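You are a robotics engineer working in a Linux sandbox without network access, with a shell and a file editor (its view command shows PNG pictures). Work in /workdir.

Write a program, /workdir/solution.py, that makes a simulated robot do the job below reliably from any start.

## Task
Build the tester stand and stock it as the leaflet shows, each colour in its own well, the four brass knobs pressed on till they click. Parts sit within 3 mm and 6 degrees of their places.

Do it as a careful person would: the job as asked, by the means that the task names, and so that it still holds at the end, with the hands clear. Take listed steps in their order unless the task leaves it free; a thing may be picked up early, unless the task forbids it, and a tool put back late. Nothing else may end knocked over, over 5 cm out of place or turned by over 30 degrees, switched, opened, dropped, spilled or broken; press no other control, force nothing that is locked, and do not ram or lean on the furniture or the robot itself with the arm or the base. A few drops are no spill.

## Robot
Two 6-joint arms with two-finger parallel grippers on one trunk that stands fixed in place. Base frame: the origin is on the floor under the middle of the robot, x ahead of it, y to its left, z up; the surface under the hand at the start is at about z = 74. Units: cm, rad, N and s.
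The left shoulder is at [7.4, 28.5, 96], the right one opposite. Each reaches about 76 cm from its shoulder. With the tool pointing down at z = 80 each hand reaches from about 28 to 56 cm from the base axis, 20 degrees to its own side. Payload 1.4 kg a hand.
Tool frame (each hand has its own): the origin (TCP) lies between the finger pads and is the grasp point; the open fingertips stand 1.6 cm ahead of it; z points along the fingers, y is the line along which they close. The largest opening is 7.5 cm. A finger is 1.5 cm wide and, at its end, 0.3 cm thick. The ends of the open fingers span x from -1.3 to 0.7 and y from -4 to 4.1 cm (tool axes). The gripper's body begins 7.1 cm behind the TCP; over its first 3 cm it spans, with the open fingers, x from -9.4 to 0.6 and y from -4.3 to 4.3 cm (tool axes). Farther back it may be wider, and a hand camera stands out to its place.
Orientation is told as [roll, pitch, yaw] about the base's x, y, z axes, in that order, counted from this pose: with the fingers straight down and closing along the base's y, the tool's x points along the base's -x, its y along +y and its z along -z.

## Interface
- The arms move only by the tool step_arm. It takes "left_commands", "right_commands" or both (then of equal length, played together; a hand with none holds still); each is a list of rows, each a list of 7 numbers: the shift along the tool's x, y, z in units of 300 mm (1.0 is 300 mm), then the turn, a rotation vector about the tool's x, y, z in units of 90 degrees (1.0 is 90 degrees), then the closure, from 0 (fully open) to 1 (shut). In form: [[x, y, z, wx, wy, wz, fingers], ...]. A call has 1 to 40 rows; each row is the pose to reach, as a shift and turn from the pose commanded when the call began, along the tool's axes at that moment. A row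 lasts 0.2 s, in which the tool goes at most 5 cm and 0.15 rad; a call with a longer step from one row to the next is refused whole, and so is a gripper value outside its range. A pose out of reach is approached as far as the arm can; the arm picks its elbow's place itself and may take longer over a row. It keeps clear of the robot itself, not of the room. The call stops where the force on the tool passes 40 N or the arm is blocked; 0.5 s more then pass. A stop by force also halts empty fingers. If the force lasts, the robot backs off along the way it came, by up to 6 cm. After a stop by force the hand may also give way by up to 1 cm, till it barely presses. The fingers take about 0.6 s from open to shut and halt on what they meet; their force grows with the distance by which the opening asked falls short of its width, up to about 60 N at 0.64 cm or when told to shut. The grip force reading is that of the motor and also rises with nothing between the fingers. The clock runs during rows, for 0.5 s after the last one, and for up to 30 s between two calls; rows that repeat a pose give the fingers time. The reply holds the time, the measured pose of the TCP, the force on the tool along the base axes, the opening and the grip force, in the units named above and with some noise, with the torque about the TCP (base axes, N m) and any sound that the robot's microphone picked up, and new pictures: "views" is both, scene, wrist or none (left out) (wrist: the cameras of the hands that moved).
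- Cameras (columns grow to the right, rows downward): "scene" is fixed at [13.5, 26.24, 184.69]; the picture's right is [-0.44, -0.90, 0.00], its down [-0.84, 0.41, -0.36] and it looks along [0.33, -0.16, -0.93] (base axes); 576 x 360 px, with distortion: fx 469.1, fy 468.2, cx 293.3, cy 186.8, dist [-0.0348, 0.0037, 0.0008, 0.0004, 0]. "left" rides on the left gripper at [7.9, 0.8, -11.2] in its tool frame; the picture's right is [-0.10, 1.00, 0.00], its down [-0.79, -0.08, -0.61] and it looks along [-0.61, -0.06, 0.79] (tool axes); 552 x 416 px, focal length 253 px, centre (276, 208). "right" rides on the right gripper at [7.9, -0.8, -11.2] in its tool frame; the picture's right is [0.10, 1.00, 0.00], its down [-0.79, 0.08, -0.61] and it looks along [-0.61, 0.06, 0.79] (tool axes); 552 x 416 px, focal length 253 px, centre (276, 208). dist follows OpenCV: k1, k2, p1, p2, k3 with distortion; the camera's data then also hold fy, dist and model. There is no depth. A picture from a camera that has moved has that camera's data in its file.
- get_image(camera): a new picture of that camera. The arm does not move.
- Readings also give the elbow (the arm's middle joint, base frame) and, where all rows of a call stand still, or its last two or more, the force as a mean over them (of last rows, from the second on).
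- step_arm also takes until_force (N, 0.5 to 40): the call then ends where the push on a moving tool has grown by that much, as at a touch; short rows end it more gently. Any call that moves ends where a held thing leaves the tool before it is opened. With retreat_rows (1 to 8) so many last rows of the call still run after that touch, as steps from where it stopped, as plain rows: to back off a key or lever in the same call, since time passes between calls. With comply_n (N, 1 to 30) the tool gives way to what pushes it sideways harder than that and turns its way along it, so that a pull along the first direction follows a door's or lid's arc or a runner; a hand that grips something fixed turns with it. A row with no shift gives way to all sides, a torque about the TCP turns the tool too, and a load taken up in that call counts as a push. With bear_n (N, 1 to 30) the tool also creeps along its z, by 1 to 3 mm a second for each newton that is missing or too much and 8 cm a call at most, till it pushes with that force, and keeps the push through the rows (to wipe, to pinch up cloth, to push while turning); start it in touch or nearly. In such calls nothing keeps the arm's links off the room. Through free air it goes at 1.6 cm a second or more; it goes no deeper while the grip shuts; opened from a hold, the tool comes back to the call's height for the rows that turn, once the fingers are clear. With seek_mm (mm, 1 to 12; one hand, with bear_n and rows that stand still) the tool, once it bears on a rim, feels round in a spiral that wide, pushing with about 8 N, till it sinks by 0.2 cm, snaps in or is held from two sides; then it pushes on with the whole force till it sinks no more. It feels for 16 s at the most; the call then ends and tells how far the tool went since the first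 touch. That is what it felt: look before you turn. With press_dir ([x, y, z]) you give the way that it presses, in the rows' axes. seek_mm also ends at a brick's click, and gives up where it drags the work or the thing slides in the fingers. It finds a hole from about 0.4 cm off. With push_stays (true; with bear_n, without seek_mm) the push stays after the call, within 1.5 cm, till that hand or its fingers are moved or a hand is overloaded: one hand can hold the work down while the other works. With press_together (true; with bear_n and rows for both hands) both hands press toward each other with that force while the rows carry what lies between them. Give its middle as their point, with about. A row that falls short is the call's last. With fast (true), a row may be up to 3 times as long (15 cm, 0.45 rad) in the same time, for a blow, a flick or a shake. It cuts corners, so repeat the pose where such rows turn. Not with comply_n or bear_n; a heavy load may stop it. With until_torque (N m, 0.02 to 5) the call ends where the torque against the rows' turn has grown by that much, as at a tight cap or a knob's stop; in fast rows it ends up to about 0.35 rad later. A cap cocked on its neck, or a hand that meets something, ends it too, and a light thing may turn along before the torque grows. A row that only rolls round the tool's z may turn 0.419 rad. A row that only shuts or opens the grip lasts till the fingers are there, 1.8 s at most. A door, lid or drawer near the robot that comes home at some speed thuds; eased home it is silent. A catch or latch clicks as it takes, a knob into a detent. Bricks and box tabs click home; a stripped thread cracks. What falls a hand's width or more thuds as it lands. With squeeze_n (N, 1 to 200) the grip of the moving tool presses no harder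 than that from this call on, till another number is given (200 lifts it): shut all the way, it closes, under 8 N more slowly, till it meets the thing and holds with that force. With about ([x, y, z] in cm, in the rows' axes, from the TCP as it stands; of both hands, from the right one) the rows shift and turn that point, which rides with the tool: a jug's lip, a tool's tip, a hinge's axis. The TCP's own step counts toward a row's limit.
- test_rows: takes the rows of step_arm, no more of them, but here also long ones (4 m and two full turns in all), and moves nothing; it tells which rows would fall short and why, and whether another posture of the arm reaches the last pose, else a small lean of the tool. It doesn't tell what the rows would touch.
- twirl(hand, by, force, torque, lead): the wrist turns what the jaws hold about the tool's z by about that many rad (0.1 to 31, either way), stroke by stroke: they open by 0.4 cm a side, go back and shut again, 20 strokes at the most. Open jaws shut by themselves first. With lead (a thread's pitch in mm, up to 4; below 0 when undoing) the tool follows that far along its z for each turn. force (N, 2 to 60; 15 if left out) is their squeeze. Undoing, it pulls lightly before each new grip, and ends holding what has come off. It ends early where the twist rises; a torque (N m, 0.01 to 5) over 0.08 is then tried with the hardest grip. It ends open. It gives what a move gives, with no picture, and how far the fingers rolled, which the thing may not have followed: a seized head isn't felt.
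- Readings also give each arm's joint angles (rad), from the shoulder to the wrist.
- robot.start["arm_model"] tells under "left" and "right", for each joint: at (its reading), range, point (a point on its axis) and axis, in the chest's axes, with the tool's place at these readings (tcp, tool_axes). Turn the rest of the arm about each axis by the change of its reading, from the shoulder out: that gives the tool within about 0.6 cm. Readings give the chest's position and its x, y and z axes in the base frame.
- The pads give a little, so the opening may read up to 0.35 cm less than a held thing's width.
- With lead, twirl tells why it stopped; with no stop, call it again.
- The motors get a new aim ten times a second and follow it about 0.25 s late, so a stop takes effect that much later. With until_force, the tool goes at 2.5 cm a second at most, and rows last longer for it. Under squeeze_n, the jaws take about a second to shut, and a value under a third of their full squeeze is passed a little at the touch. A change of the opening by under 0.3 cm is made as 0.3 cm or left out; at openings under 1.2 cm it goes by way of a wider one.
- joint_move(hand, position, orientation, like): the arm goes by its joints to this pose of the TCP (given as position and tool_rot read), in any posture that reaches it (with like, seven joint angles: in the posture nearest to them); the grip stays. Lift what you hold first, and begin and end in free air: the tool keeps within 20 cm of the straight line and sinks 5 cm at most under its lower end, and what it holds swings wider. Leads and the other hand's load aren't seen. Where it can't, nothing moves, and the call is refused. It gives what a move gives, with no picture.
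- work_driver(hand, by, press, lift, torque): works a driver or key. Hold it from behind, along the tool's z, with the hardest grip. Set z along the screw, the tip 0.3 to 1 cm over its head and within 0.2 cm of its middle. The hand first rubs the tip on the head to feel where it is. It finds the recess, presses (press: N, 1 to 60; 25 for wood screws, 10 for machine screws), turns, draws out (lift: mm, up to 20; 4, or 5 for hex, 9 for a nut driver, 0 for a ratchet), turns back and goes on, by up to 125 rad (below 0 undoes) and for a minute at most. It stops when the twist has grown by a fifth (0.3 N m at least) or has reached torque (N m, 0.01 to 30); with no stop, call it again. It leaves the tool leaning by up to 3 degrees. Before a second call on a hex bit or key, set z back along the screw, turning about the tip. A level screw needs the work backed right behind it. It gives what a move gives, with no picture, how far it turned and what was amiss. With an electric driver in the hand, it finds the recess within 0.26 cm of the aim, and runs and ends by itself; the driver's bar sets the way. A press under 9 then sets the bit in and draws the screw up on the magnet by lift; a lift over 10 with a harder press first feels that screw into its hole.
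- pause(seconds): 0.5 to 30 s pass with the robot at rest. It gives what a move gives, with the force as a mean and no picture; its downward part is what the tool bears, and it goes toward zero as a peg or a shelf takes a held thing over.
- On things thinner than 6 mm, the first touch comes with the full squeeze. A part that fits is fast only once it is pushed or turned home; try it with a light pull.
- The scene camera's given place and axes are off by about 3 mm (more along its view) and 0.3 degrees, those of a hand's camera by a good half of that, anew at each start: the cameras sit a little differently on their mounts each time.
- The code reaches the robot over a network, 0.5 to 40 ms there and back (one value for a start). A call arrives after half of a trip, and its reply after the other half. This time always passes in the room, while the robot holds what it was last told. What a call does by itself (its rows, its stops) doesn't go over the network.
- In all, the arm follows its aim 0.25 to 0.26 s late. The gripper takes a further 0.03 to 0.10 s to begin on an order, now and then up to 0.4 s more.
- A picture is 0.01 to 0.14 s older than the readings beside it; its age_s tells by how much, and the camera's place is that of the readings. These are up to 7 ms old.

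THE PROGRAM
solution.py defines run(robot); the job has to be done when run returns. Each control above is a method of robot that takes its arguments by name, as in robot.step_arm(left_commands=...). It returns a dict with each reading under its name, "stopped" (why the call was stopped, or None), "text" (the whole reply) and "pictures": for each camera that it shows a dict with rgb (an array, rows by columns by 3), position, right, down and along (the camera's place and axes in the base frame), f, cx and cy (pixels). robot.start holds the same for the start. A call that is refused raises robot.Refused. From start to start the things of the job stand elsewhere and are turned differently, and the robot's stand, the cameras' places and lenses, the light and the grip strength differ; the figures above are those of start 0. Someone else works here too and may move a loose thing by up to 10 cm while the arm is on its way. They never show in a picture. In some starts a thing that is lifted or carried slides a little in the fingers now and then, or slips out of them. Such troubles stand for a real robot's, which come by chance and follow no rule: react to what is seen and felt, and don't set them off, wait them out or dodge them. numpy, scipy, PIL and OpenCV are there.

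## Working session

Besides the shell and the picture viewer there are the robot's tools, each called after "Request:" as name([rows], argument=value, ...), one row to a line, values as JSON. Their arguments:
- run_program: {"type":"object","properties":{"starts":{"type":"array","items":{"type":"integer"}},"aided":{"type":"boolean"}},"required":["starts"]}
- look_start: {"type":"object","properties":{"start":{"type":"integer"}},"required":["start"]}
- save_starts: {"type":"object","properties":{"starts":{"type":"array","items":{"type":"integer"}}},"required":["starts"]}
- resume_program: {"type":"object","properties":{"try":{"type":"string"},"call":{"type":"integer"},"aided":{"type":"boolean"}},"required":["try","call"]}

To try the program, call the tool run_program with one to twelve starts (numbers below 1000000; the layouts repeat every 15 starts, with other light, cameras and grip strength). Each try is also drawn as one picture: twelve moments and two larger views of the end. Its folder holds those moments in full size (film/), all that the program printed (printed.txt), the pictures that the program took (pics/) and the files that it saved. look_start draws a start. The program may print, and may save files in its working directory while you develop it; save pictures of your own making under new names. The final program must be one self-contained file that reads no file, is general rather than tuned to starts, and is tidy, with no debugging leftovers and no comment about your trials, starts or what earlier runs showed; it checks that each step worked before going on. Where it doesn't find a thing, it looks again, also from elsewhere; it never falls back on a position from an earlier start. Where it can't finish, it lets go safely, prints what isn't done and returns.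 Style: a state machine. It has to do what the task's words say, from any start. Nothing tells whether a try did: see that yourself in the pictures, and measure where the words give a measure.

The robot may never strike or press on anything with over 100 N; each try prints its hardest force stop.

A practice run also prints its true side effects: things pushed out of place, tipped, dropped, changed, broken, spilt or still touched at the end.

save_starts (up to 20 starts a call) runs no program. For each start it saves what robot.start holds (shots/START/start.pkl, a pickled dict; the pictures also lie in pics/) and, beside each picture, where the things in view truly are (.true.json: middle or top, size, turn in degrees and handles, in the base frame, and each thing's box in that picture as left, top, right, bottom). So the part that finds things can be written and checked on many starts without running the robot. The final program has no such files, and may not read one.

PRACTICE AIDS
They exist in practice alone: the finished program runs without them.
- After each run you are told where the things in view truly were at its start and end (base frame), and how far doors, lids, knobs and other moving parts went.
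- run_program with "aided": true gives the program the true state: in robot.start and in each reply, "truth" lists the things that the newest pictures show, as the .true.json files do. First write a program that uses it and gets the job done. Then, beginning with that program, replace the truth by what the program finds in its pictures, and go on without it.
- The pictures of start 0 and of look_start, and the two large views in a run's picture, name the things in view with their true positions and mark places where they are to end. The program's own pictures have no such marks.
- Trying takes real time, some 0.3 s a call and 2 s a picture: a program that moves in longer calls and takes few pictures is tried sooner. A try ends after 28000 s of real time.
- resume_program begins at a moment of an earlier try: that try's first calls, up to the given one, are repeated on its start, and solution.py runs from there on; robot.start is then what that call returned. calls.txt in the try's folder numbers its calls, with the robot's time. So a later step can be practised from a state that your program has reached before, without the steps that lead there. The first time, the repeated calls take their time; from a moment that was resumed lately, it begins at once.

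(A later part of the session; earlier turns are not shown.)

View /workdir/runs/029_start0/film.png

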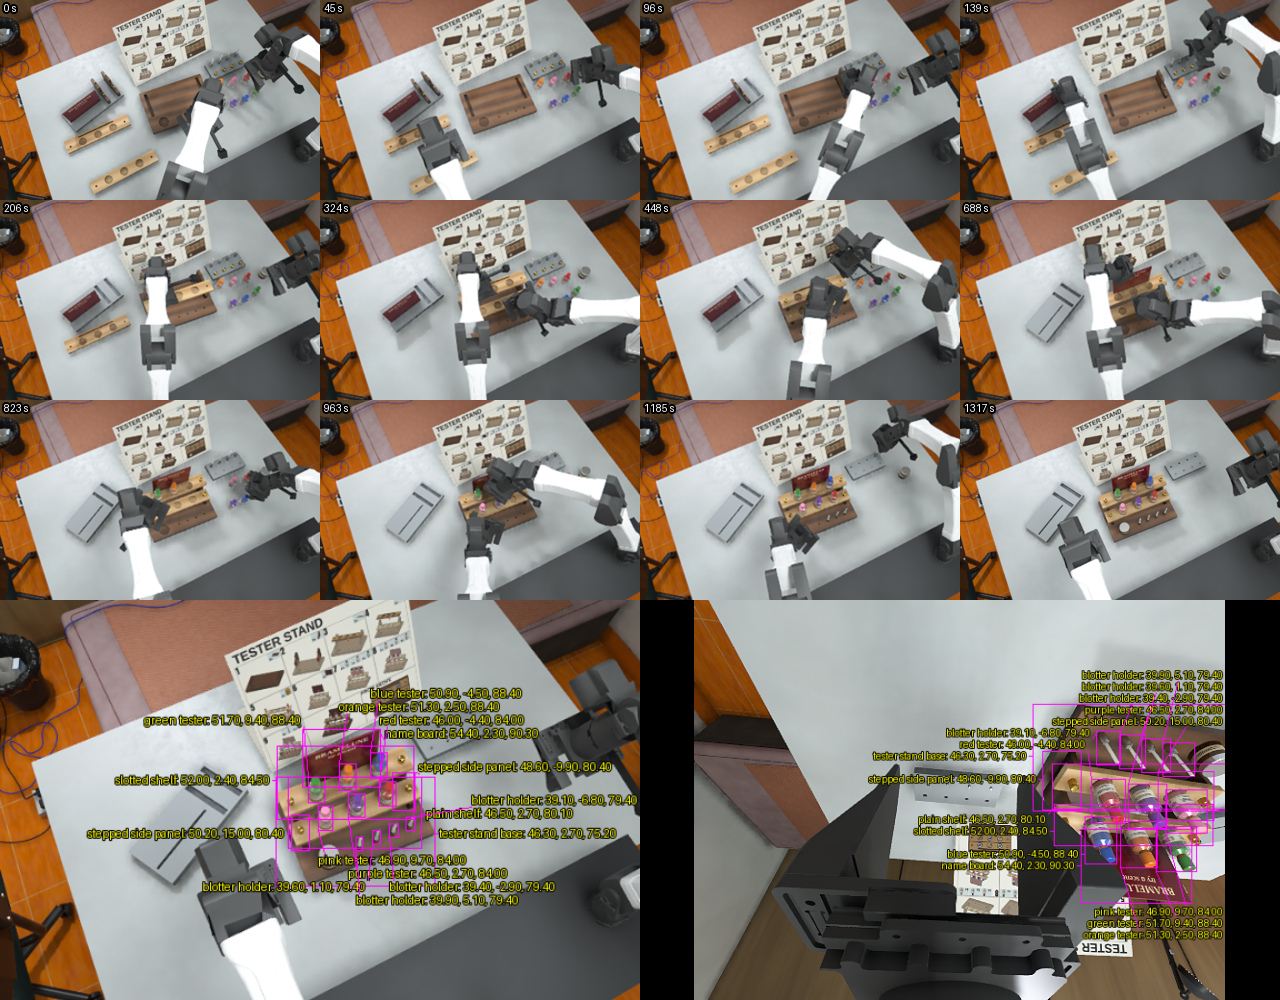

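```bash
cd /workdir && cat dev/hooks.py && cat dev/L.sh && awk '/^== c602/,/^== c704/' runs/029_start3/log.txt | cut -c1-220 | head -150
```

```text
# ======================= development hooks (never in the final program)
import pickle, io, os, sys, time, base64, zlib, traceback
np.set_printoptions(precision=2, suppress=True, linewidth=200)
DEV = dict(calls=0, t=0.0, job=None, fits=[], truth=None, n=0, rec=[])
LOGF = None
def log(*a):
    global LOGF
    if LOGF is None: LOGF = open('log.txt', 'w')
    print(*a, file=LOGF, flush=True)
def mr(q): return np.round(np.asarray(q) * 1000).astype(int)
def tw(x): return np.r_[x[:3] * 10, np.degrees(x[3:])].round(1)
_call = Body.call
def call(self, control, **kw):
    DEV['calls'] += 1
    q0 = {a.side: a.q for a in self.arms}
    r = _call(self, control, **kw)
    DEV['t'] = r['time_s']
    if r.get('pictures'): DEV['truth'] = r.get('truth'); DEV['raw'] = r['pictures']
    who = sys._getframe(1).f_code.co_name
    if who == 'play':
        f = sys._getframe(2)
        who = f.f_code.co_name
        if who in ('follow', 'bear', 'rest'): who = f.f_back.f_code.co_name + '.' + who
    extra = [l for l in r['text'].split('\n') if 'heard' in l or 'click' in l or 'thud' in l or 'reach' in l or 'short' in l]
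    for a in self.arms:
        rows = kw.get(a.side + '_commands')
        if (rows is not None and who != 'pictures' or kw.get('hand') == a.side) and (not DEV.get('quiet') or r['stopped'] or extra):
            log(f"  c{DEV['calls']} {r['time_s']:.1f} {a.side[0]} {who} n{len(rows or [])} dq{mr(a.q - q0[a.side])} p{a.pose[:3, 3]} w{a.width} F{r[a.side + '_contact_force']}", r['stopped'] or '', *extra)
    DEV['rec'].append(dict(n=DEV['calls'], who=who, kw=kw, r={k: v for k, v in r.items() if k not in ('pictures',)}, q={a.side: a.q for a in self.arms}, cmd={a.side: a.command for a in self.arms}))
    return r
Body.call = call
_approach = Arm.approach
def approach(self, goal):
    free = ''.join(str(j) for j in range(6) if goal[j] != self.q[j]); DEV['quiet'] = True
    try: _approach(self, goal)
    finally: DEV['quiet'] = False
    log(f"  c{DEV['calls']} app {free} left{mr(goal - self.q)} {((self.pose_at(goal) - self.pose)[:3, 3] * 10).round(1)} drift{mr(self.drift)}")
Arm.approach = approach
_miss = Arm.miss
def miss(self, rider, goal, leeway, hover):
    m = _miss(self, rider, goal, leeway, hover)
    if sys._getframe(1).f_code.co_name != 'aim':
        q = self.nearest(rider, goal, leeway, [1] if hover else [])[0]
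        log(f"     miss {m:.1f} {tw(untwist(inv(self.pose_at(q) @ rider) @ goal))} h{(self.pose @ rider - goal)[2, 3]:.2f}")
    return m
Arm.miss = miss
_sink = Arm.sink
def sink(self, *a):
    d = _sink(self, *a); log(f"     sunk {d:.2f} of {a[1]}"); return d
Arm.sink = sink
_run = Fit.run
def frun(self):
    _run(self); DEV['fits'].append(self); self.ok = False; self.who = sys._getframe(1).f_code.co_name; return self
Fit.run = frun
_accept = Fit.accept
def accept(self, *a):
    self.ok = True; _accept(self, *a)
Fit.accept = accept
def flush_fits(needed=()):
    pics = {}
    for f in DEV['fits']: pics.setdefault(id(f.picture), []).append(f)
    for fs in pics.values():
        pic = fs[0].picture; side = pic.camera.carrier.side; k = 2
        msg = ('; '.join(f"{'' if f.ok else '!'}{'?' * (f.who == 'find')}{f.thing.name[:7]} {f.share:.2f}/{f.count}/{f.surprise:.1f}" + (f" {tw(f.x)}" if f.thing in needed else '') for f in fs if (f.thing in needed or f.who == 'find' and f.ok or f.who != 'find' and (not f.ok or f.surprise > 3))))
        if msg: log(f"   pic c{pic.number} {side[0]}:", msg)
        if SAVE_PICS:
            im = cv2.resize(cv2.cvtColor(np.clip(pic.colour * pic.white, 0, 255).astype(np.uint8), cv2.COLOR_RGB2BGR), None, fx=k, fy=k, interpolation=cv2.INTER_CUBIC)
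            for f in {f.thing: f for f in fs if f.ok or f.who != 'find'}.values():
                if not len(f.edges): continue
                P, px, n = pic.project(f.relative, f.edges); s = pic.shows(px) & (P[:, 2] > 1)
                if not s.any(): continue
                o, c = pic.nearest_edges(px[s], n[s], 1.5)
                for q, oo, cc in zip(px[s], o, c):
                    cv2.circle(im, tuple(((q + .5) * k - .5).round().astype(int).tolist()), 1, ((0, 255, 0) if f.ok else (255, 255, 0)) if abs(oo) < .8 and cc > .1 else (0, 0, 255), -1)
            cv2.imwrite(f"o{pic.number:04d}{side[0]}{'' if not os.path.exists(f'o{pic.number:04d}{side[0]}.jpg') else 'b'}.jpg", im, [cv2.IMWRITE_JPEG_QUALITY, 88])
    DEV['fits'] = []
_pictures = Body.pictures
def pictures(self, *arms):
    flush_fits()
    P = _pictures(self, *arms)
    for p in P: p.number = DEV['calls']
    if SAVE_PICS: pickle.dump((dumps(DEV['job']), {k: {a: b for a, b in v.items() if a != 'rgb'} for k, v in DEV['raw'].items()}, DEV['truth']), open(f"b{DEV['calls']:04d}.pkl", 'wb'))
    return P
Body.pictures = pictures
def true_offset(thing, base):
    T = DEV['truth'] or []
    def tp(t):
        m = [u for u in T if u['name'].endswith(t.name)]
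        return min(m, key=lambda u: norm(t.pose[:2, 3] - u['centre'][:2])) if m else None
    a, b = tp(thing), tp(base)
    if a and b:
        B = flat(*b['centre'][:2], rad(b['yaw'] + 90)); B = B if abs(yaw_of(B)) < 1.6 else B @ frame(rot_z(np.pi))
        mid = apply(inv(base.pose) @ thing.pose, (thing.shape.low + thing.shape.high) / 2)
        return f"true {apply(inv(B), np.array(a['centre']))} z{a['foot_top_z']} yaw{a['yaw'] - b['yaw']:.0f} est {mid} yaw{np.degrees(yaw_of(inv(base.pose) @ thing.pose)):.1f}"
_look = Job.look
def look(self, arms, *needed):
    try: return _look(self, arms, *needed)
    finally:
        flush_fits(needed)
        if needed and DEV['truth']:
            s = true_offset(needed[0], self.scene.base)
            if s: log('     ', s)
Job.look = look
_error = Step.error
def error(self):
    e = _error(self); log(f"     error {self.thing.name} {tw(untwist(inv(self.seat.pose) @ self.thing.pose))} {np.round(e, 2)}"); return e
Step.error = error
def constants():
    return {k: v for k, v in globals().items() if isinstance(v, (Shape, Grip))}
def dumps(job):
    names = {id(v): k for k, v in constants().items()}
    names.update({id(t.shape): 'tester:' + c for c, t in job.scene.testers.items()}); names[id(job.body.robot)] = 'robot'
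    class P(pickle.Pickler):
        def persistent_id(s, o):
            if isinstance(o, type) and globals().get(o.__name__) is o and o.__module__ == Job.__module__: return 'class:' + o.__name__
            return 'state:' + o.name if isinstance(o, State) else names.get(id(o))
    f = io.BytesIO(); P(f, 2).dump(job); return zlib.compress(f.getvalue())
def loads(data, robot):
    class U(pickle.Unpickler):
        def persistent_load(s, k):
            kind, _, name = k.partition(':')
            return robot if k == 'robot' else tester_bottle(name) if kind == 'tester' else globals()[name] if kind == 'class' else State[name] if kind == 'state' else globals()[k]
    return U(io.BytesIO(zlib.decompress(data))).load()
class Stop(BaseException): pass
def wrap_state(name):
    inner = getattr(Job, name)
    def state(self):
        what = self.steps[0].thing.name if self.steps else ''
        left = len(self.steps) if self.asked else 99
        log(f"== c{DEV['calls']} t{DEV['t']:.0f} {name.upper()} {what} ({left})" + (f" TROUBLE {self.trouble}" if name == 'recover' else ''))
        open(f"s{DEV['calls']:04d}_{name}.pkl", 'wb').write(dumps(self))
        if name == 'plan' and left <= STOP_AT: raise Stop
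        t0 = time.process_time()
        try: nxt = inner(self)
        finally: flush_fits()
        if name == 'plan' and nxt in (State.PICK, State.SHOVE):
            g = self.grasp if nxt is State.PICK else self.shoving.grasp
            log(f"     {g.arm.side} cost {g.cost:.1f} pinch {apply(g.holds[0], PINCH)} pitch {np.degrees(np.arccos(-g.holds[0][2, 2])):.0f} cpu {time.process_time() - t0:.1f}",
                '' if nxt is State.PICK else f"shove {g.thing.name} {tw(untwist(inv(g.thing.pose) @ self.shoving.pose))}")
        if name == 'shove': log(f"     shove left {tw(untwist(inv(self.shoving.thing.pose) @ self.shoving.pose))}")
        if name == 'read_leaflet': log('    ', [s.thing.name for s in self.steps if 'tester' in s.thing.name])
        return nxt
    setattr(Job, name, state)
for _s in State:
    if _s is not State.DONE: wrap_state(_s.name.lower())
def run(robot):
    if SNAPSHOT:
        job = loads(base64.b64decode(SNAPSHOT), robot); job.body.read(robot.start); DEV['calls'] = FIRST_CALL; DEV['t'] = robot.start['time_s']
    else: job = Job(robot)
    DEV['job'] = job
    try:
        PREPARE(job)
        job.run()
    except Stop: print('stopped for development')
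    except Exception: log(traceback.format_exc()); print(traceback.format_exc()[-600:])
    log(f"== end c{DEV['calls']} t{DEV['t']:.0f}")
    pickle.dump(DEV['rec'], open('rec.pkl', 'wb'))
def PREPARE(job): pass
SNAPSHOT, FIRST_CALL, STOP_AT, SAVE_PICS = None, 0, -1, True
#!/bin/bash
# L.sh RUN [from-call] : brief log (states, misses, sinks, errors, sounds, stops, failed fits)
awk -v c=${2:-0} '/^== c/{n=substr($2,2)+0} n>=c' /workdir/runs/$1/log.txt | grep -E "^==|cost|sunk|error|heard|stopped|shove left|Error|File|true .*zzz" | grep -vE "^== c[0-9]+ t[0-9]+ (PICK|CARRY|RELEASE|INSERT|PRESS)" | sed 's/ dq\[[^]]*\]//' | cut -c1-170
== c602 t1201 PLAN blotter holder (5)
     error blotter holder [ 145.7 -150.2   -6.     0.    -0.    -1.6] [20.93  1.6 ]
     right cost 0.1 pinch [0.  0.  2.6] pitch 25 cpu 0.2 
== c602 t1201 PICK blotter holder (5)
  c603 1206.7 r travel.follow n20 dq[-379  221  -26 -276  -24  -81] p[ 57.44 -32.12  84.17] w2.62 F[-9.2, -0.5, -0.3] 
   pic c604 r: blotter 0.84/93/0.4 [ 0.   0.2 -0.   0.2 -0.   0. ]
      true [  8.1  -24.96   4.8 ] z[74.6, 83.0] yaw-1 est [  7.98 -25.03   4.8 ] yaw-1.6
  c605 1210.1 r straight.follow n9 dq[  -1  146  -21 -125   -1    3] p[ 58.93 -32.13  78.24] w2.62 F[-8.2, 1.3, 1.7] 
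  c606 app 123 left[  0   7 -12  10  -1   0] [ 0.3  0.1 -0.8] drift[ 1  1 -3 -6  0 -1]
   pic c607 r: blotter 0.80/93/0.5 [-0.   0.3 -0.   0.2 -0.   0. ]
      true [  8.1  -24.96   4.8 ] z[74.6, 83.0] yaw-1 est [  8.   -25.01   4.8 ] yaw-1.6
     miss 0.5 [ 0.  -0.3  0.5 -0.3  0.1  0.3] h0.04
  c608 1214.8 r shut.rest n6 dq[ 0 -2  1 -1  1  0] p[ 59.04 -32.16  77.88] w1.12 F[2.3, -0.4, -0.5] 
  c609 1217.0 r straight.follow n8 dq[  1 -39 -35  77   1   1] p[ 58.99 -32.17  80.34] w1.12 F[0.2, 0.2, -2.6] 
   pic c610 r: blotter 0.88/25/0.3 [-0.1 -0.1 -0.2 -0.1 -0.1  0. ]
      true [  8.01 -24.85   7.2 ] z[77.0, 85.4] yaw-1 est [  7.95 -24.97   7.24] yaw-1.5
== c610 t1218 CARRY blotter holder (5)
  c611 1223.0 r travel.follow n19 dq[ 380 -560  790 -217  141  329] p[ 42.69 -18.23  83.64] w1.12 F[-1.8, -0.5, 2.1] 
  c612 1225.4 l travel.follow n7 dq[ -20   55  122 -135  158  189] p[37.11 -2.8  87.89] w7.5 F[0.3, 0.3, 3.4] 
   pic c613 l: base 0.72/994/0.4 [-0.2  0.1 -0.3 -0.  -0.  -0. ]
   pic c613 r: base 0.85/840/0.7 [-0.5  0.2 -0.9 -0.   0.2 -0.1]; blotter 0.92/25/0.4 [-0.1  0.  -0.1  0.   0.  -0. ]
      true [ -7.44 -10.12  10.6 ] z[80.4, 88.8] yaw0 est [ -7.49 -10.14  10.61] yaw-0.3
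  c614 1228.7 r straight.follow n6 dq[  -6   99    3 -111   -6  -14] p[ 43.78 -17.97  80.63] w1.12 F[-3.6, -0.6, 1.7] 
== c614 t1229 ALIGN blotter holder (5)
  c615 app 13 left[-1  6 -2  1 -2 -1] [-0.5 -0.1 -1.9] drift[ 1  2 -3 -6  0 -1]
   pic c616 l: base 0.73/950/0.5 [-0.2 -0.   0.   0.  -0.1  0. ]; !tray 0.46/74/0.6; !tray 0.58/95/0.4
   pic c616 r: base 0.79/626/0.7 [-0.3 -0.5 -0.4 -0.   0.  -0. ]; blotter 0.88/25/0.3 [ 0.   0.1  0.   0.1  0.  -0. ]
      true [-6.12 -9.79  7.5 ] z[77.3, 85.7] yaw1 est [-6.19 -9.81  7.53] yaw0.3
     miss 1.2 [-0.2 -0.8  0.   0.2 -0.4 -0.3] h0.93
== c616 t1231 INSERT blotter holder (5)
  c617 1233.2 r sink.follow n2 dq[ 0 27 -1 -1  0 -1] p[ 43.63 -17.95  79.64] w1.12 F[-1.9, -1.0, 2.6] 
  c618 1234.2 r sink.bear n2 dq[-1  2  3 -9  0 -1] p[ 43.76 -17.94  79.59] w1.12 F[-1.4, -0.3, 9.7] 
  c619 1238.7 r wiggle n20 dq[ 0  0 -2  3  4 -1] p[ 43.78 -18.02  79.59] w1.12 F[-6.4, -1.5, 3.3] 
  c620 1243.3 r wiggle n20 dq[ 2 -1  0  2  2 -5] p[ 43.74 -18.09  79.58] w1.12 F[-1.3, -1.0, 4.8] 
  c621 1247.9 r wiggle n20 dq[ 1  2 -1  5 -1 -2] p[ 43.64 -18.14  79.51] w1.12 F[-1.7, -0.3, 2.5] 
     sunk 0.17 of 1.2
  c622 1248.6 r insert.rest n1 dq[-1 -2  0  0  1  0] p[ 43.64 -18.14  79.51] w1.12 F[0.1, 0.3, 0.1] 
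   pic c623 l: base 0.70/927/0.7 [ 0.6 -0.3  0.2  0.  -0.   0. ]; !tray 0.53/80/0.2
   pic c623 r: base 0.80/510/0.7 [ 0.  -0.2 -0.1  0.2 -0.  -0.1]; blotter 0.96/25/0.1 [ 0.1  0.   0.   0.  -0.1 -0. ]
      true [ -6.54 -10.07   6.5 ] z[76.2, 84.7] yaw1 est [ -6.53 -10.06   6.45] yaw0.6
     error blotter holder [ 0.5 -1.2 10.5 -0.8  0.3  0.6] [1.05 1.07]
== c623 t1249 RECOVER blotter holder (5) TROUBLE the blotter holder didn't go in
  c624 1250.6 r recover.rest n1 dq[-1  0  0  0  0 -1] p[ 43.66 -18.14  79.53] w1.12 F[-0.4, 0.1, 0.2] 
  c625 1252.3 r straight.follow n6 dq[  3 -29 -14  47   2   1] p[ 43.56 -18.17  80.68] w1.12 F[-0.5, -1.0, -3.7] 
   pic c626 r: blotter 0.88/25/0.4 [-0.1  0.1 -0.1  0.2  0.1 -0. ]
      true [ -6.64 -10.07   7.6 ] z[77.4, 85.8] yaw1 est [ -6.65 -10.09   7.59] yaw0.6
== c626 t1253 CARRY blotter holder (5)
  c627 1255.4 r travel.follow n6 dq[  7 -94   1  79  -1  19] p[ 42.88 -18.03  83.65] w1.12 F[4.7, 1.6, -0.9] 
  c628 1258.8 l travel.follow n13 dq[ -94  161  208 -626 -139 -206] p[36.61 -6.7  82.23] w7.5 F[-3.4, 4.8, 1.8] 
   pic c629 l: base 0.70/778/0.4 [-0.3 -0.1 -0.1 -0.1 -0.  -0. ]; blotter 0.95/21/0.7 [-0.9 -0.2  0.2 -0.  -0.1  0. ]
   pic c629 r: base 0.83/798/1.1 [-0.8  0.3 -0.3 -0.1  0.1  0.1]; blotter 0.96/25/0.4 [ 0.1  0.1  0.   0.1 -0.  -0. ]
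      true [ -7.24 -10.04  10.6 ] z[80.4, 88.8] yaw0 est [ -7.38 -10.    10.61] yaw-0.1
  c630 1261.9 r straight.follow n6 dq[  -4  100    6 -104    0  -10] p[ 43.67 -17.85  80.51] w1.12 F[0.0, 0.5, 2.7] 
== c630 t1262 ALIGN blotter holder (5)
  c631 app 0345 left[-6  0  3 -6  0 -5] [ 1.1 -2.1 -0.3] drift[ 0  2 -3 -7  1 -2]
  c632 app 0345 left[-1  0 -1  3 -1 -2] [-0.2 -0.6 -0.1] drift[ 0  2 -3 -6  1 -2]
  c633 app 0345 left[-1  0 -1  5  2 -1] [-0.7 -1.1 -0.2] drift[ 0  2 -3 -5  1 -2]
  c634 app 0345 left[-1  0  2 -6  2 -1] [ 0.9 -0.6 -0. ] drift[-1  2 -3 -7  2 -2]
  c635 app 0345 left[-2  0  0  1 -2 -1] [ 0.1 -0.6 -0. ] drift[-1  2 -3 -6  1 -3]
   pic c636 l: base 0.69/745/0.3 [ 0.2 -0.1 -0.1 -0.1 -0.1 -0.1]; !blotter 0.52/27/0.8 [-0.3 -0.  -0.8  0.  -0.1 -0. ]; !blotter 0.44/27/0.3 [-0.  -0.  -1.   0.  -0.3 -0. ]; !blotter 0.59/27/0.6 [ 0.5 -0.  -0.7  0.  -1.9
   pic c636 r: base 0.79/609/0.4 [-0.1  0.3  0.2 -0.  -0.   0. ]; blotter 0.96/25/0.4 [ 0.1  0.   0.1  0.  -0.2 -0. ]
      true [-6.03 -9.9   7.5 ] z[77.3, 85.8] yaw0 est [-6.14 -9.85  7.59] yaw-0.1
     miss 0.8 [-0.4 -0.3  0.   0.2 -0.6  0.1] h0.99
== c636 t1272 INSERT blotter holder (5)
  c637 1274.0 r sink.follow n2 dq[-1 27 -1 -3 -1 -1] p[ 43.8  -17.98  79.68] w1.12 F[-3.8, -2.1, 4.1] 
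  c638 1274.9 r sink.bear n2 dq[  0   4   2 -21  -1  -1] p[ 44.17 -17.85  79.61] w1.12 F[-0.9, -0.3, 5.3] 
  c639 1275.9 r sink.bear n2 dq[ 0  0  1 -1  0  0] p[ 44.16 -17.86  79.6 ] w1.12 F[-1.5, -0.4, 7.0] 
  c640 1280.4 r wiggle n20 dq[ 0  0 -3  2  3  0] p[ 44.22 -17.89  79.63] w1.12 F[-1.8, -0.9, 3.3] 
  c641 1285.0 r wiggle n20 dq[ -3  -1  -6  -3   4 -10] p[ 44.49 -17.9   79.79] w1.12 F[-0.7, -0.4, 3.3] 
  c642 1289.5 r wiggle n20 dq[-2 -1 -1 10  2 -1] p[ 44.34 -17.99  79.77] w1.12 F[-3.3, -1.0, 2.3] 
     sunk -0.12 of 1.2
  c643 1290.3 r insert.rest n1 dq[-1 -1  0 -2  2 -1] p[ 44.39 -18.03  79.81] w1.12 F[-2.3, 0.2, 1.2] 
   pic c644 l: base 0.69/727/1.1 [ 0.8 -0.4  0.6 -0.1 -0.2 -0.1]; !blotter 0.50/10/0.0 [ 0.  0. -0.  0. -0.  0.]; !blotter 0.00/0/0.0 [-0.4 -0.1  4.3 -0.   0.2 -0. ]; !blotter 0.50/10/0.0 [ 0. -0. -0. -0. -0.  0.]
   pic c644 r: base 0.81/529/1.3 [-0.6 -0.3 -1.1  0.   0.2 -0. ]; blotter 0.92/25/0.6 [ 0.2 -0.1  0.  -0.1 -0.3  0. ]
      true [ -5.73 -10.01   6.8 ] z[76.6, 85.0] yaw0 est [ -5.8  -10.     6.87] yaw0.3
     error blotter holder [ 8.9 -0.5 14.7 -0.7 -1.2  0.3] [1.72 1.41]
== c644 t1291 RECOVER blotter holder (5) TROUBLE the blotter holder didn't go in
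  c645 1292.2 r recover.rest n1 dq[0 0 0 0 0 0] p[ 44.47 -17.98  79.92] w1.12 F[-0.8, 0.4, 0.1] 
  c646 1293.8 r straight.follow n5 dq[ -1 -19  -8  30  -1   0] p[ 44.38 -18.04  80.67] w1.12 F[0.0, 0.0, -4.1] 
   pic c647 l: !blotter 0.44/25/0.9 [-0.7 -0.  -1.3  0.  -0.1 -0. ]; !blotter 0.52/31/1.2 [ 2.3  0.2 -4.4  0.1 -1.4  0. ]; !blotter 0.65/26/1.3 [-1.6 -0.1 -1.5  0.1 -0.6  0. ]
   pic c647 r: blotter 0.92/25/0.2 [ 0.1  0.  -0.1  0.1 -0.  -0. ]
      true [ -5.83 -10.01   7.5 ] z[77.3, 85.7] yaw0 est [ -5.93 -10.05   7.58] yaw0.3
== c647 t1294 CARRY blotter holder (5)
  c648 1296.9 r travel.follow n6 dq[   4 -104    8  107   -6   14] p[ 43.03 -18.36  83.65] w1.12 F[5.3, 0.9, -0.5] 
  c649 1299.8 l travel.follow n11 dq[ 115   21 -115  179  224  190] p[39.19 -5.86 82.8 ] w7.5 F[-4.8, 3.7, 0.9] 
   pic c650 l: base 0.66/671/0.4 [-0.4  0.3 -0.1 -0.1 -0.   0. ]; !base 0.66/671/0.2 [-0.4  0.3 -0.1 -0.1 -0.   0.1]; blotter 1.00/14/0.1 [-0.1  0.  -0.  -0.   0.  -0. ]
   pic c650 r: base 0.80/691/0.6 [-0.5  0.2 -0.1 -0.   0.1  0.2]; blotter 0.92/25/0.2 [-0.1 -0.  -0.1  0.1  0.1 -0. ]
      true [ -7.15 -10.34  10.6 ] z[80.4, 88.8] yaw0 est [ -7.31 -10.31  10.61] yaw-0.4
  c651 1302.8 r straight.follow n6 dq[  -1   93   15 -112   -5  -10] p[ 43.7  -18.12  80.52] w1.12 F[0.3, 1.0, 1.8] 
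== c651 t1303 ALIGN blotter holder (5)
  c652 app 0345 left[ 0  1 -1 -4 -4  0] [ 0.9  0.8 -0. ] drift[-1  2 -3 -7  1 -2]
  c653 app 3 left[ 2 -1  1 -2  0 -1] [-0.1  1.   0.2] drift[-1  2 -3 -8  1 -2]
   pic c654 l: base 0.64/660/0.8 [ 0.1  0.4 -0.3 -0.  -0.1  0.1]; !base 0.64/660/0.6 [ 0.1  0.4 -0.3 -0.  -0.1  0.1]; !tray 0.60/68/0.4; blotter 0.87/23/0.6 [ 0.5  0.1 -0.2 -0.   0.2  0. ]
   pic c654 r: base 0.79/507/0.3 [-0.1 -0.1  0.1  0.1  0.   0.1]; blotter 0.92/25/0.2 [ 0.   0.   0.   0.  -0.1 -0. ]
      true [-6.13 -9.89  7.5 ] z[77.3, 85.7] yaw0 est [-6.19 -9.89  7.56] yaw-0.0
     miss 0.4 [-0.1  0.1  0.   0.2 -0.5  0. ] h0.96
== c654 t1308 INSERT blotter holder (5)
  c655 1309.0 r sink.follow n2 dq[ 1 24  1 -4  0  0] p[ 43.79 -17.95  79.73] w1.12 F[-3.5, -0.9, 2.9] 
  c656 1309.9 r sink.bear n2 dq[ -2   6   0 -24  -1   1] p[ 44.23 -17.8   79.66] w1.12 F[-2.1, 0.3, 5.0] 
  c657 1310.8 r sink.bear n2 dq[ 1  1 -1  0  1 -1] p[ 44.21 -17.78  79.62] w1.12 F[-1.1, 0.7, 5.7] 
  c658 1315.4 r wiggle n20 dq[-4  0 -2 -1  1 -6] p[ 44.34 -17.9   79.67] w1.12 F[-2.0, -0.6, 3.1] 
  c659 1320.0 r wiggle n20 dq[-4 -2 -4 -2  5 -1] p[ 44.6  -18.05  79.78] w1.12 F[-5.7, -1.0, 2.8] 
  c660 1324.5 r wiggle n20 dq[ 1  0 -7 14  5 -8] p[ 44.58 -18.15  79.88] w1.12 F[-0.6, -0.4, 2.1] 
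     sunk -0.23 of 1.2
  c661 1325.3 r insert.rest n1 dq[-2  0 -3  3 -3  0] p[ 44.63 -18.2   79.92] w1.12 F[-1.9, -0.5, 0.3] 
   pic c662 l: base 0.66/636/0.8 [ 0.5  0.3  0.2 -0.1 -0.1  0. ]; !base 0.65/638/0.4 [ 0.5  0.3  0.2 -0.  -0.1  0.1]; blotter 0.73/11/0.5 [ 0.4  0.   0.5  0.  -0.2  0. ]; !blotter 0.67/9/0.3 [ 0.4  0.1  0.   0.  -0.3  0.
   pic c662 r: base 0.79/456/0.6 [ 0.   0.5 -0.3 -0.   0.1  0.1]; blotter 0.92/24/0.4 [-0.1 -0.  -0.2 -0.   0.1  0. ]
      true [ -5.54 -10.22   6.9 ] z[76.7, 85.1] yaw0 est [ -5.64 -10.25   6.91] yaw0.1
     error blotter holder [10.7 -3.  15.1 -0.6 -1.5  0.1] [1.87 1.58]
== c662 t1326 RECOVER blotter holder (5) TROUBLE the blotter holder didn't go in
  c663 1327.3 r recover.rest n1 dq[0 0 0 0 0 0] p[ 44.65 -18.22  79.96] w1.12 F[-1.8, 0.2, 0.7] 
  c664 1328.9 r straight.follow n5 dq[ -1 -19 -12  33   0   1] p[ 44.63 -18.27  80.75] w1.12 F[-0.8, -0.6, -4.1] 
   pic c665 l: !base 0.66/642/0.3; blotter 0.90/21/0.4 [ 0.1  0.  -0.6 -0.   0.4 -0. ]
   pic c665 r: blotter 0.96/25/0.3 [ 0.1  0.   0.1  0.1  0.1 -0. ]
      true [ -5.54 -10.22   7.7 ] z[77.4, 85.9] yaw0 est [ -5.61 -10.27   7.67] yaw0.1
== c665 t1330 CARRY blotter holder (5)
  c666 1331.9 r travel.follow n6 dq[  17 -101   18   94   -4   24] p[ 43.09 -18.12  83.45] w1.12 F[5.8, 1.1, -2.2] 
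  c667 1335.5 l travel.follow n14 dq[ 101  -97 -221  587  102  278] p[40.21 -1.46 87.43] w7.5 F[-6.4, 4.9, -0.2] 
   pic c668 l: base 0.69/909/0.4 [ 0.2 -0.1 -0.2 -0.   0.1 -0.2]
   pic c668 r: base 0.82/826/0.8 [ 0.2 -0.5 -0.3  0.1  0.1 -0.1]; blotter 0.92/25/0.4 [-0.1  0.1 -0.   0.2  0.1 -0. ]
      true [ -7.14 -10.04  10.4 ] z[80.2, 88.6] yaw0 est [ -7.23 -10.04  10.39] yaw-0.2
  c669 1338.3 r straight.follow n5 dq[ -3  96   3 -96   3  -6] p[ 43.8  -17.93  80.47] w1.12 F[0.3, 0.1, 2.6] 
== c669 t1338 ALIGN blotter holder (5)
  c670 app 0345 left[-5  0  0  1  1 -4] [ 0.2 -2.3 -0.2] drift[-2  2 -3 -8  2 -2]
  c671 app 0345 left[ 6  0 -1  0  5  7] [-0.3  1.9  0.1] drift[-1  2 -3 -8  3 -1]
  c672 app 045 left[ 4  1 -1  1 -2  1] [-0.4  1.7  0. ] drift[ 0  2 -3 -8  2  0]
  c673 app 045 left[ 4 -1  1  0  4  0] [-0.6  0.8  0. ] drift[ 1  2 -3 -8  3 -1]
  c674 app 045 left[ 3 -1  1 -1  1 -1] [-0.4  0.9  0. ] drift[ 2  2 -3 -8  3 -1]
  c675 app 0345 left[ 2  2 -2 -2  1  5] [ 0.5  1.1 -0.1] drift[ 3  2 -3 -8  4  0]
  c676 app 0345 left[-2  0  0 -2 -5 -4] [ 0.3 -0.1 -0.1] drift[ 2  2 -3 -9  3 -1]
   pic c677 l: base 0.68/913/0.8 [-0.4  0.1 -0.4 -0.   0.1 -0.2]; !tray 0.56/166/0.4
   pic c677 r: base 0.82/595/0.5 [-0.5  0.3 -0.2 -0.  -0.   0.1]; blotter 0.96/25/0.2 [ 0.  -0.   0.  -0.  -0.1  0. ]
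      true [-6.13 -9.89  7.4 ] z[77.2, 85.6] yaw0 est [-6.2  -9.92  7.45] yaw-0.4
     miss 0.9 [-0.2  0.4 -0.   0.4 -0.8  0.4] h0.85
== c677 t1353 INSERT blotter holder (5)
  c678 1354.1 r sink.follow n2 dq[-1 21 -1 -2 -1 -2] p[ 43.8  -17.99  79.81] w1.12 F[-4.8, -2.0, 2.1] 
  c679 1355.1 r sink.bear n2 dq[  2   7   0 -29   1   2] p[ 44.33 -17.79  79.72] w1.12 F[-2.9, -1.3, 4.9] 
  c680 1356.0 r sink.bear n2 dq[ 1  0  2 -1  0  0] p[ 44.33 -17.78  79.71] w1.12 F[-2.3, -2.1, 5.7] 
  c681 1360.6 r wiggle n20 dq[ 0  0 -2  6  7 -1] p[ 44.3  -17.92  79.72] w1.12 F[-2.3, -1.4, 1.8] 
  c682 1365.1 r wiggle n20 dq[  2   0 -11   8   7  -2] p[ 44.54 -17.86  79.96] w1.12 F[-1.9, -1.1, 3.1] 
  c683 1369.7 r wiggle n20 dq[-2  0 -4 27 -3 -5] p[ 44.09 -18.05  79.89] w1.12 F[-1.5, -0.7, 0.7] 
     sunk -0.21 of 1.2
  c684 1370.5 r insert.rest n1 dq[ 1 -1  0 -1  1  0] p[ 44.1  -18.01  79.9 ] w1.12 F[-1.2, -0.8, 0.1] 
   pic c685 l: base 0.64/915/0.8 [ 0.4  0.5 -0.2  0.   0.   0.1]; !base 0.64/916/0.3 [ 0.4  0.5 -0.2  0.1  0.   0.1]; !tray 0.53/164/1.0
   pic c685 r: base 0.79/496/0.5 [-0.4  0.2 -0.1 -0.1  0.1  0. ]; blotter 0.92/25/0.1 [ 0.1 -0.   0.1 -0.  -0.2  0. ]
      true [ -6.03 -10.     6.8 ] z[76.6, 85.0] yaw0 est [ -6.12 -10.05   6.82] yaw-0.2
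     error blotter holder [ 4.7 -1.3 14.2 -1.1  0.1 -0.2] [1.5  1.11]
== c685 t1371 RECOVER blotter holder (5) TROUBLE the blotter holder didn't go in
  c686 1372.5 r recover.rest n1 dq[ 1  0 -1  1  0  1] p[ 44.14 -18.01  79.9 ] w1.12 F[-1.6, -1.8, 0.4] 
  c687 1374.0 r straight.follow n5 dq[ -2 -14 -17  33  -2   0] p[ 44.19 -17.98  80.59] w1.12 F[-1.5, -0.3, -4.3] 
```

```bash
cd /workdir; cat src/32_parts.py
```

```text
def wells(x, ys, z, radius, count=20):
    return [ring(x, y, z - 0.04, radius, count) for y in ys]


def lattice(xs, ys, zs):
    return np.column_stack(grid(xs, ys, zs))


def stepped_panel():
    profile = [(-5.5, 0), (5.5, 0), (5.5, HIGH_STEP), (-0.1, HIGH_STEP), (-0.1, LOW_STEP), (-5.5, LOW_STEP)]
    edges = [outline([(x, y, z) for x, z in profile]) for y in (-0.6, 0.6)]
    edges += [line((x, -0.6, z), (x, 0.6, z), 0.3) for x, z in profile]
    edges += [ring(x, 0, z, 0.29, 10) for x, z in PINS]
    return Shape(edges, [slab(5.5, 0.6, LOW_STEP), (-0.1, -0.6, 0, 5.5, 0.6, HIGH_STEP)],
                 [(x, 0, 0.3, z, z + PIN) for x, z in PINS], [(x, 0, 0.29, z + 0.1, z + PIN - 0.3) for x, z in PINS],
                 spots={"shaded walnut": np.vstack([lattice((-4, -1), 0, 3), lattice((1, 4), 0, 7.5)])})


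def tester_bottle(colour):
    rings = ((8.24, 0.86, 16), (6.3, 0.86, 16), (3.81, 1.565, 24), (1.98, 1.565, 24), (0.98, 1.29, 20))
    return Shape([ring(0, 0, *r) for r in rings], rods=[(0, 0, 0.85, 5.5, 8.2), (0, 0, 1.3, 1.0, 5.3), (0, 0, 1.57, 1.98, 3.81)],
                 flanks=[(0, 0, 0.86, 6.5, 8.0), (0, 0, 1.29, 4.0, 4.9), (0, 0, 1.565, 2.1, 3.7)],
                 glass=[(0, 0, 1.54, 0, 5.9)], spots={colour: lattice(0, (-0.4, 0.4), (3.9, 6.0, 7.0, 8.0))}, crisp=0.55)


def printed_leaflet():
    rules = [line((0, -20.1, z), (0, 20.1, z), 1.5) for z in (9.45, 18.25, 27.0)]
    sheet = outline([(0, -21.05, 0), (0, 21.05, 0), (0, 21.05, 30.1), (0, -21.05, 30.1)], 1.0)
    plan = outline([(0, -7.4, 1.15), (0, -17.85, 1.15), (0, -17.85, 8.0), (0, -7.4, 8.0)], 0.3)
    return Shape([sheet, plan] + rules, [(0, -21.05, 0, 0.3, 21.05, 30.1)],
                 spots={"print": lattice(0, (-8.2, -11.4, -13.8, -16.2), (1.6, 3.2))})


BASE_TOP, SHELF_TOP, RACK_TOP, TRAY_TOP = 2.4, 1.4, 2.0, 1.8
SLOT_X, SIDE_YS, WELL_YS = 3.0, (12.5, -12.5), (7.0, 0.0, -7.0)
FRONT_ROW_X, JAR_Y, HOLDER_YS = -6.6, 9.0, (-10.0, -6.0, -2.0, 2.0)
LOW_STEP, HIGH_STEP, PIN = 4.6, 9.0, 2.2
PINS = ((-2.85, LOW_STEP), (2.25, HIGH_STEP))
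UPPER_HOLE_X, UPPER_WELL_X, BOARD_SLOT_X = -0.5, -0.72, 1.9
POCKET_YS, TRAY_YS = (-11.55, -6.05), (6.75, 2.25, -2.25, -6.75)
PANEL_DEPTH, BOARD_DEPTH, WELL_DEPTH, JAR_DEPTH, PEG = 1.6, 1.1, 0.9, 0.8, 1.2
PLAN_DOTS = [(0, y, z) for z in (6.35, 4.6) for y in (-10.15, -12.6, -15.08)]
BLANK_PAPER = (0, -6.3, 5.5)

BASE = Shape([block(9.8, 15.0, BASE_TOP, 0.3)] + wells(FRONT_ROW_X, [JAR_Y], BASE_TOP, 2.19, 24)
             + [oblong(SLOT_X, y, BASE_TOP - 0.03, 5.57, 0.67) for y in SIDE_YS]
             + wells(FRONT_ROW_X, HOLDER_YS, BASE_TOP, 0.31, 8), [slab(9.8, 15.0, BASE_TOP)],
             spots={"walnut": lattice((-8.8, -3.5, 3, 8.8), (-14, -7, 0, 7, 14), BASE_TOP)})
PANEL = stepped_panel()
SHELF_SPOTS = {"maple": lattice((-1.6, 0.8), (-13.5, -10, -3.5, 3.5, 10, 13.5), SHELF_TOP)}
PLAIN_SHELF = Shape([block(2.5, 14.5, SHELF_TOP)] + wells(0, SIDE_YS, SHELF_TOP, 0.35, 10) + wells(0, WELL_YS, SHELF_TOP, 1.63),
                    [slab(2.5, 14.5, SHELF_TOP)], spots=SHELF_SPOTS)
SLOTTED_SHELF = Shape([block(2.8, 14.5, SHELF_TOP), oblong(BOARD_SLOT_X, 0, SHELF_TOP - 0.03, 0.25, 8.08)]
                      + wells(UPPER_HOLE_X, SIDE_YS, SHELF_TOP, 0.35, 10) + wells(UPPER_WELL_X, WELL_YS, SHELF_TOP, 1.63),
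                      [slab(2.8, 14.5, SHELF_TOP)], spots=SHELF_SPOTS)
BOARD = Shape([block(0.2, 8.0, 12.5)], [slab(0.2, 8.0, 12.5)], spots={"maroon": lattice(-0.2, (-7, -2.5, 2.5, 7), (2.6, 5, 7, 11.8))})
RACK = Shape([block(6.3, 13.25, RACK_TOP)] + [oblong(0, y, RACK_TOP - 0.03, 5.6, 0.7) for y in POCKET_YS],
             [slab(6.3, 13.25, RACK_TOP)], spots={"grey": lattice(-5, (-2, 3, 8, 12), RACK_TOP)}, crisp=0.7)
TRAY = Shape([block(4.2, 9.0, TRAY_TOP)], [slab(4.2, 9.0, TRAY_TOP)],
             spots={"grey": lattice((-3.4, 0.5), (-8.3, -4.5, 0, 4.5, 8.3), TRAY_TOP)}, crisp=0.68)
KNOB = Shape([ring(0, 0, 0, 0.675, 28), ring(0, 0, 1.74, 0.59, 20)], rods=[(0, 0, 0.68, 0, 1.75)],
             flanks=[(0, 0, 0.675, 0.1, 1.0), (0, 0, 0.66, 1.3, 1.6)], spots={"brass": lattice(0, 0, (0.5, 1.2))})
HOLDER = Shape([ring(0, 0, PEG, 0.6, 24), ring(0, 0, 3.4, 0.6, 24)] + [line((0, y, 3.8), (0, y, 8.4), 0.3) for y in (-0.36, 0.36)],
               [(-0.07, -0.35, 3.4, 0.07, 0.35, 8.4)], [(0, 0, 0.6, PEG, 3.4), (0, 0, 0.28, 0, PEG)],
               [(0, 0, 0.6, PEG + 0.1, 3.3), (0, 0, 0.27, 0.3, PEG - 0.1)], spots={"grey": lattice(0, 0, (1.8, 2.8))})
JAR = Shape([ring(0, 0, z, r, 24) for z, r in ((4.95, 2.04), (3.73, 2.07), (2.9, 2.1), (1.66, 2.1), (0.1, 2.05))],
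            rods=[(0, 0, 2.08, 0, 5.0)], flanks=[(0, 0, 2.06, 0.4, 1.6), (0, 0, 2.07, 4.0, 4.7)],
            spots={"lid": lattice((-1, 1), (-1, 1), 4.95), "coffee": lattice(-1.9, (-0.8, 0, 0.8), (0.9, 3.3)),
                   "label": lattice(-1.95, (-0.8, 0, 0.8), 2.3)}, crisp=0.65)
STAND = Shape(boxes=[slab(9.8, 15.0, BASE_TOP), (-2.5, -14.5, 0, 8.6, 14.5, 8.5), (2.9, -14.5, 0, 8.6, 14.5, 13.0)])
LEAFLET = printed_leaflet()
EASEL = Shape(boxes=[(0.5, -21, 0, 15.0, 21, 0.5)], crisp=0.7)
```

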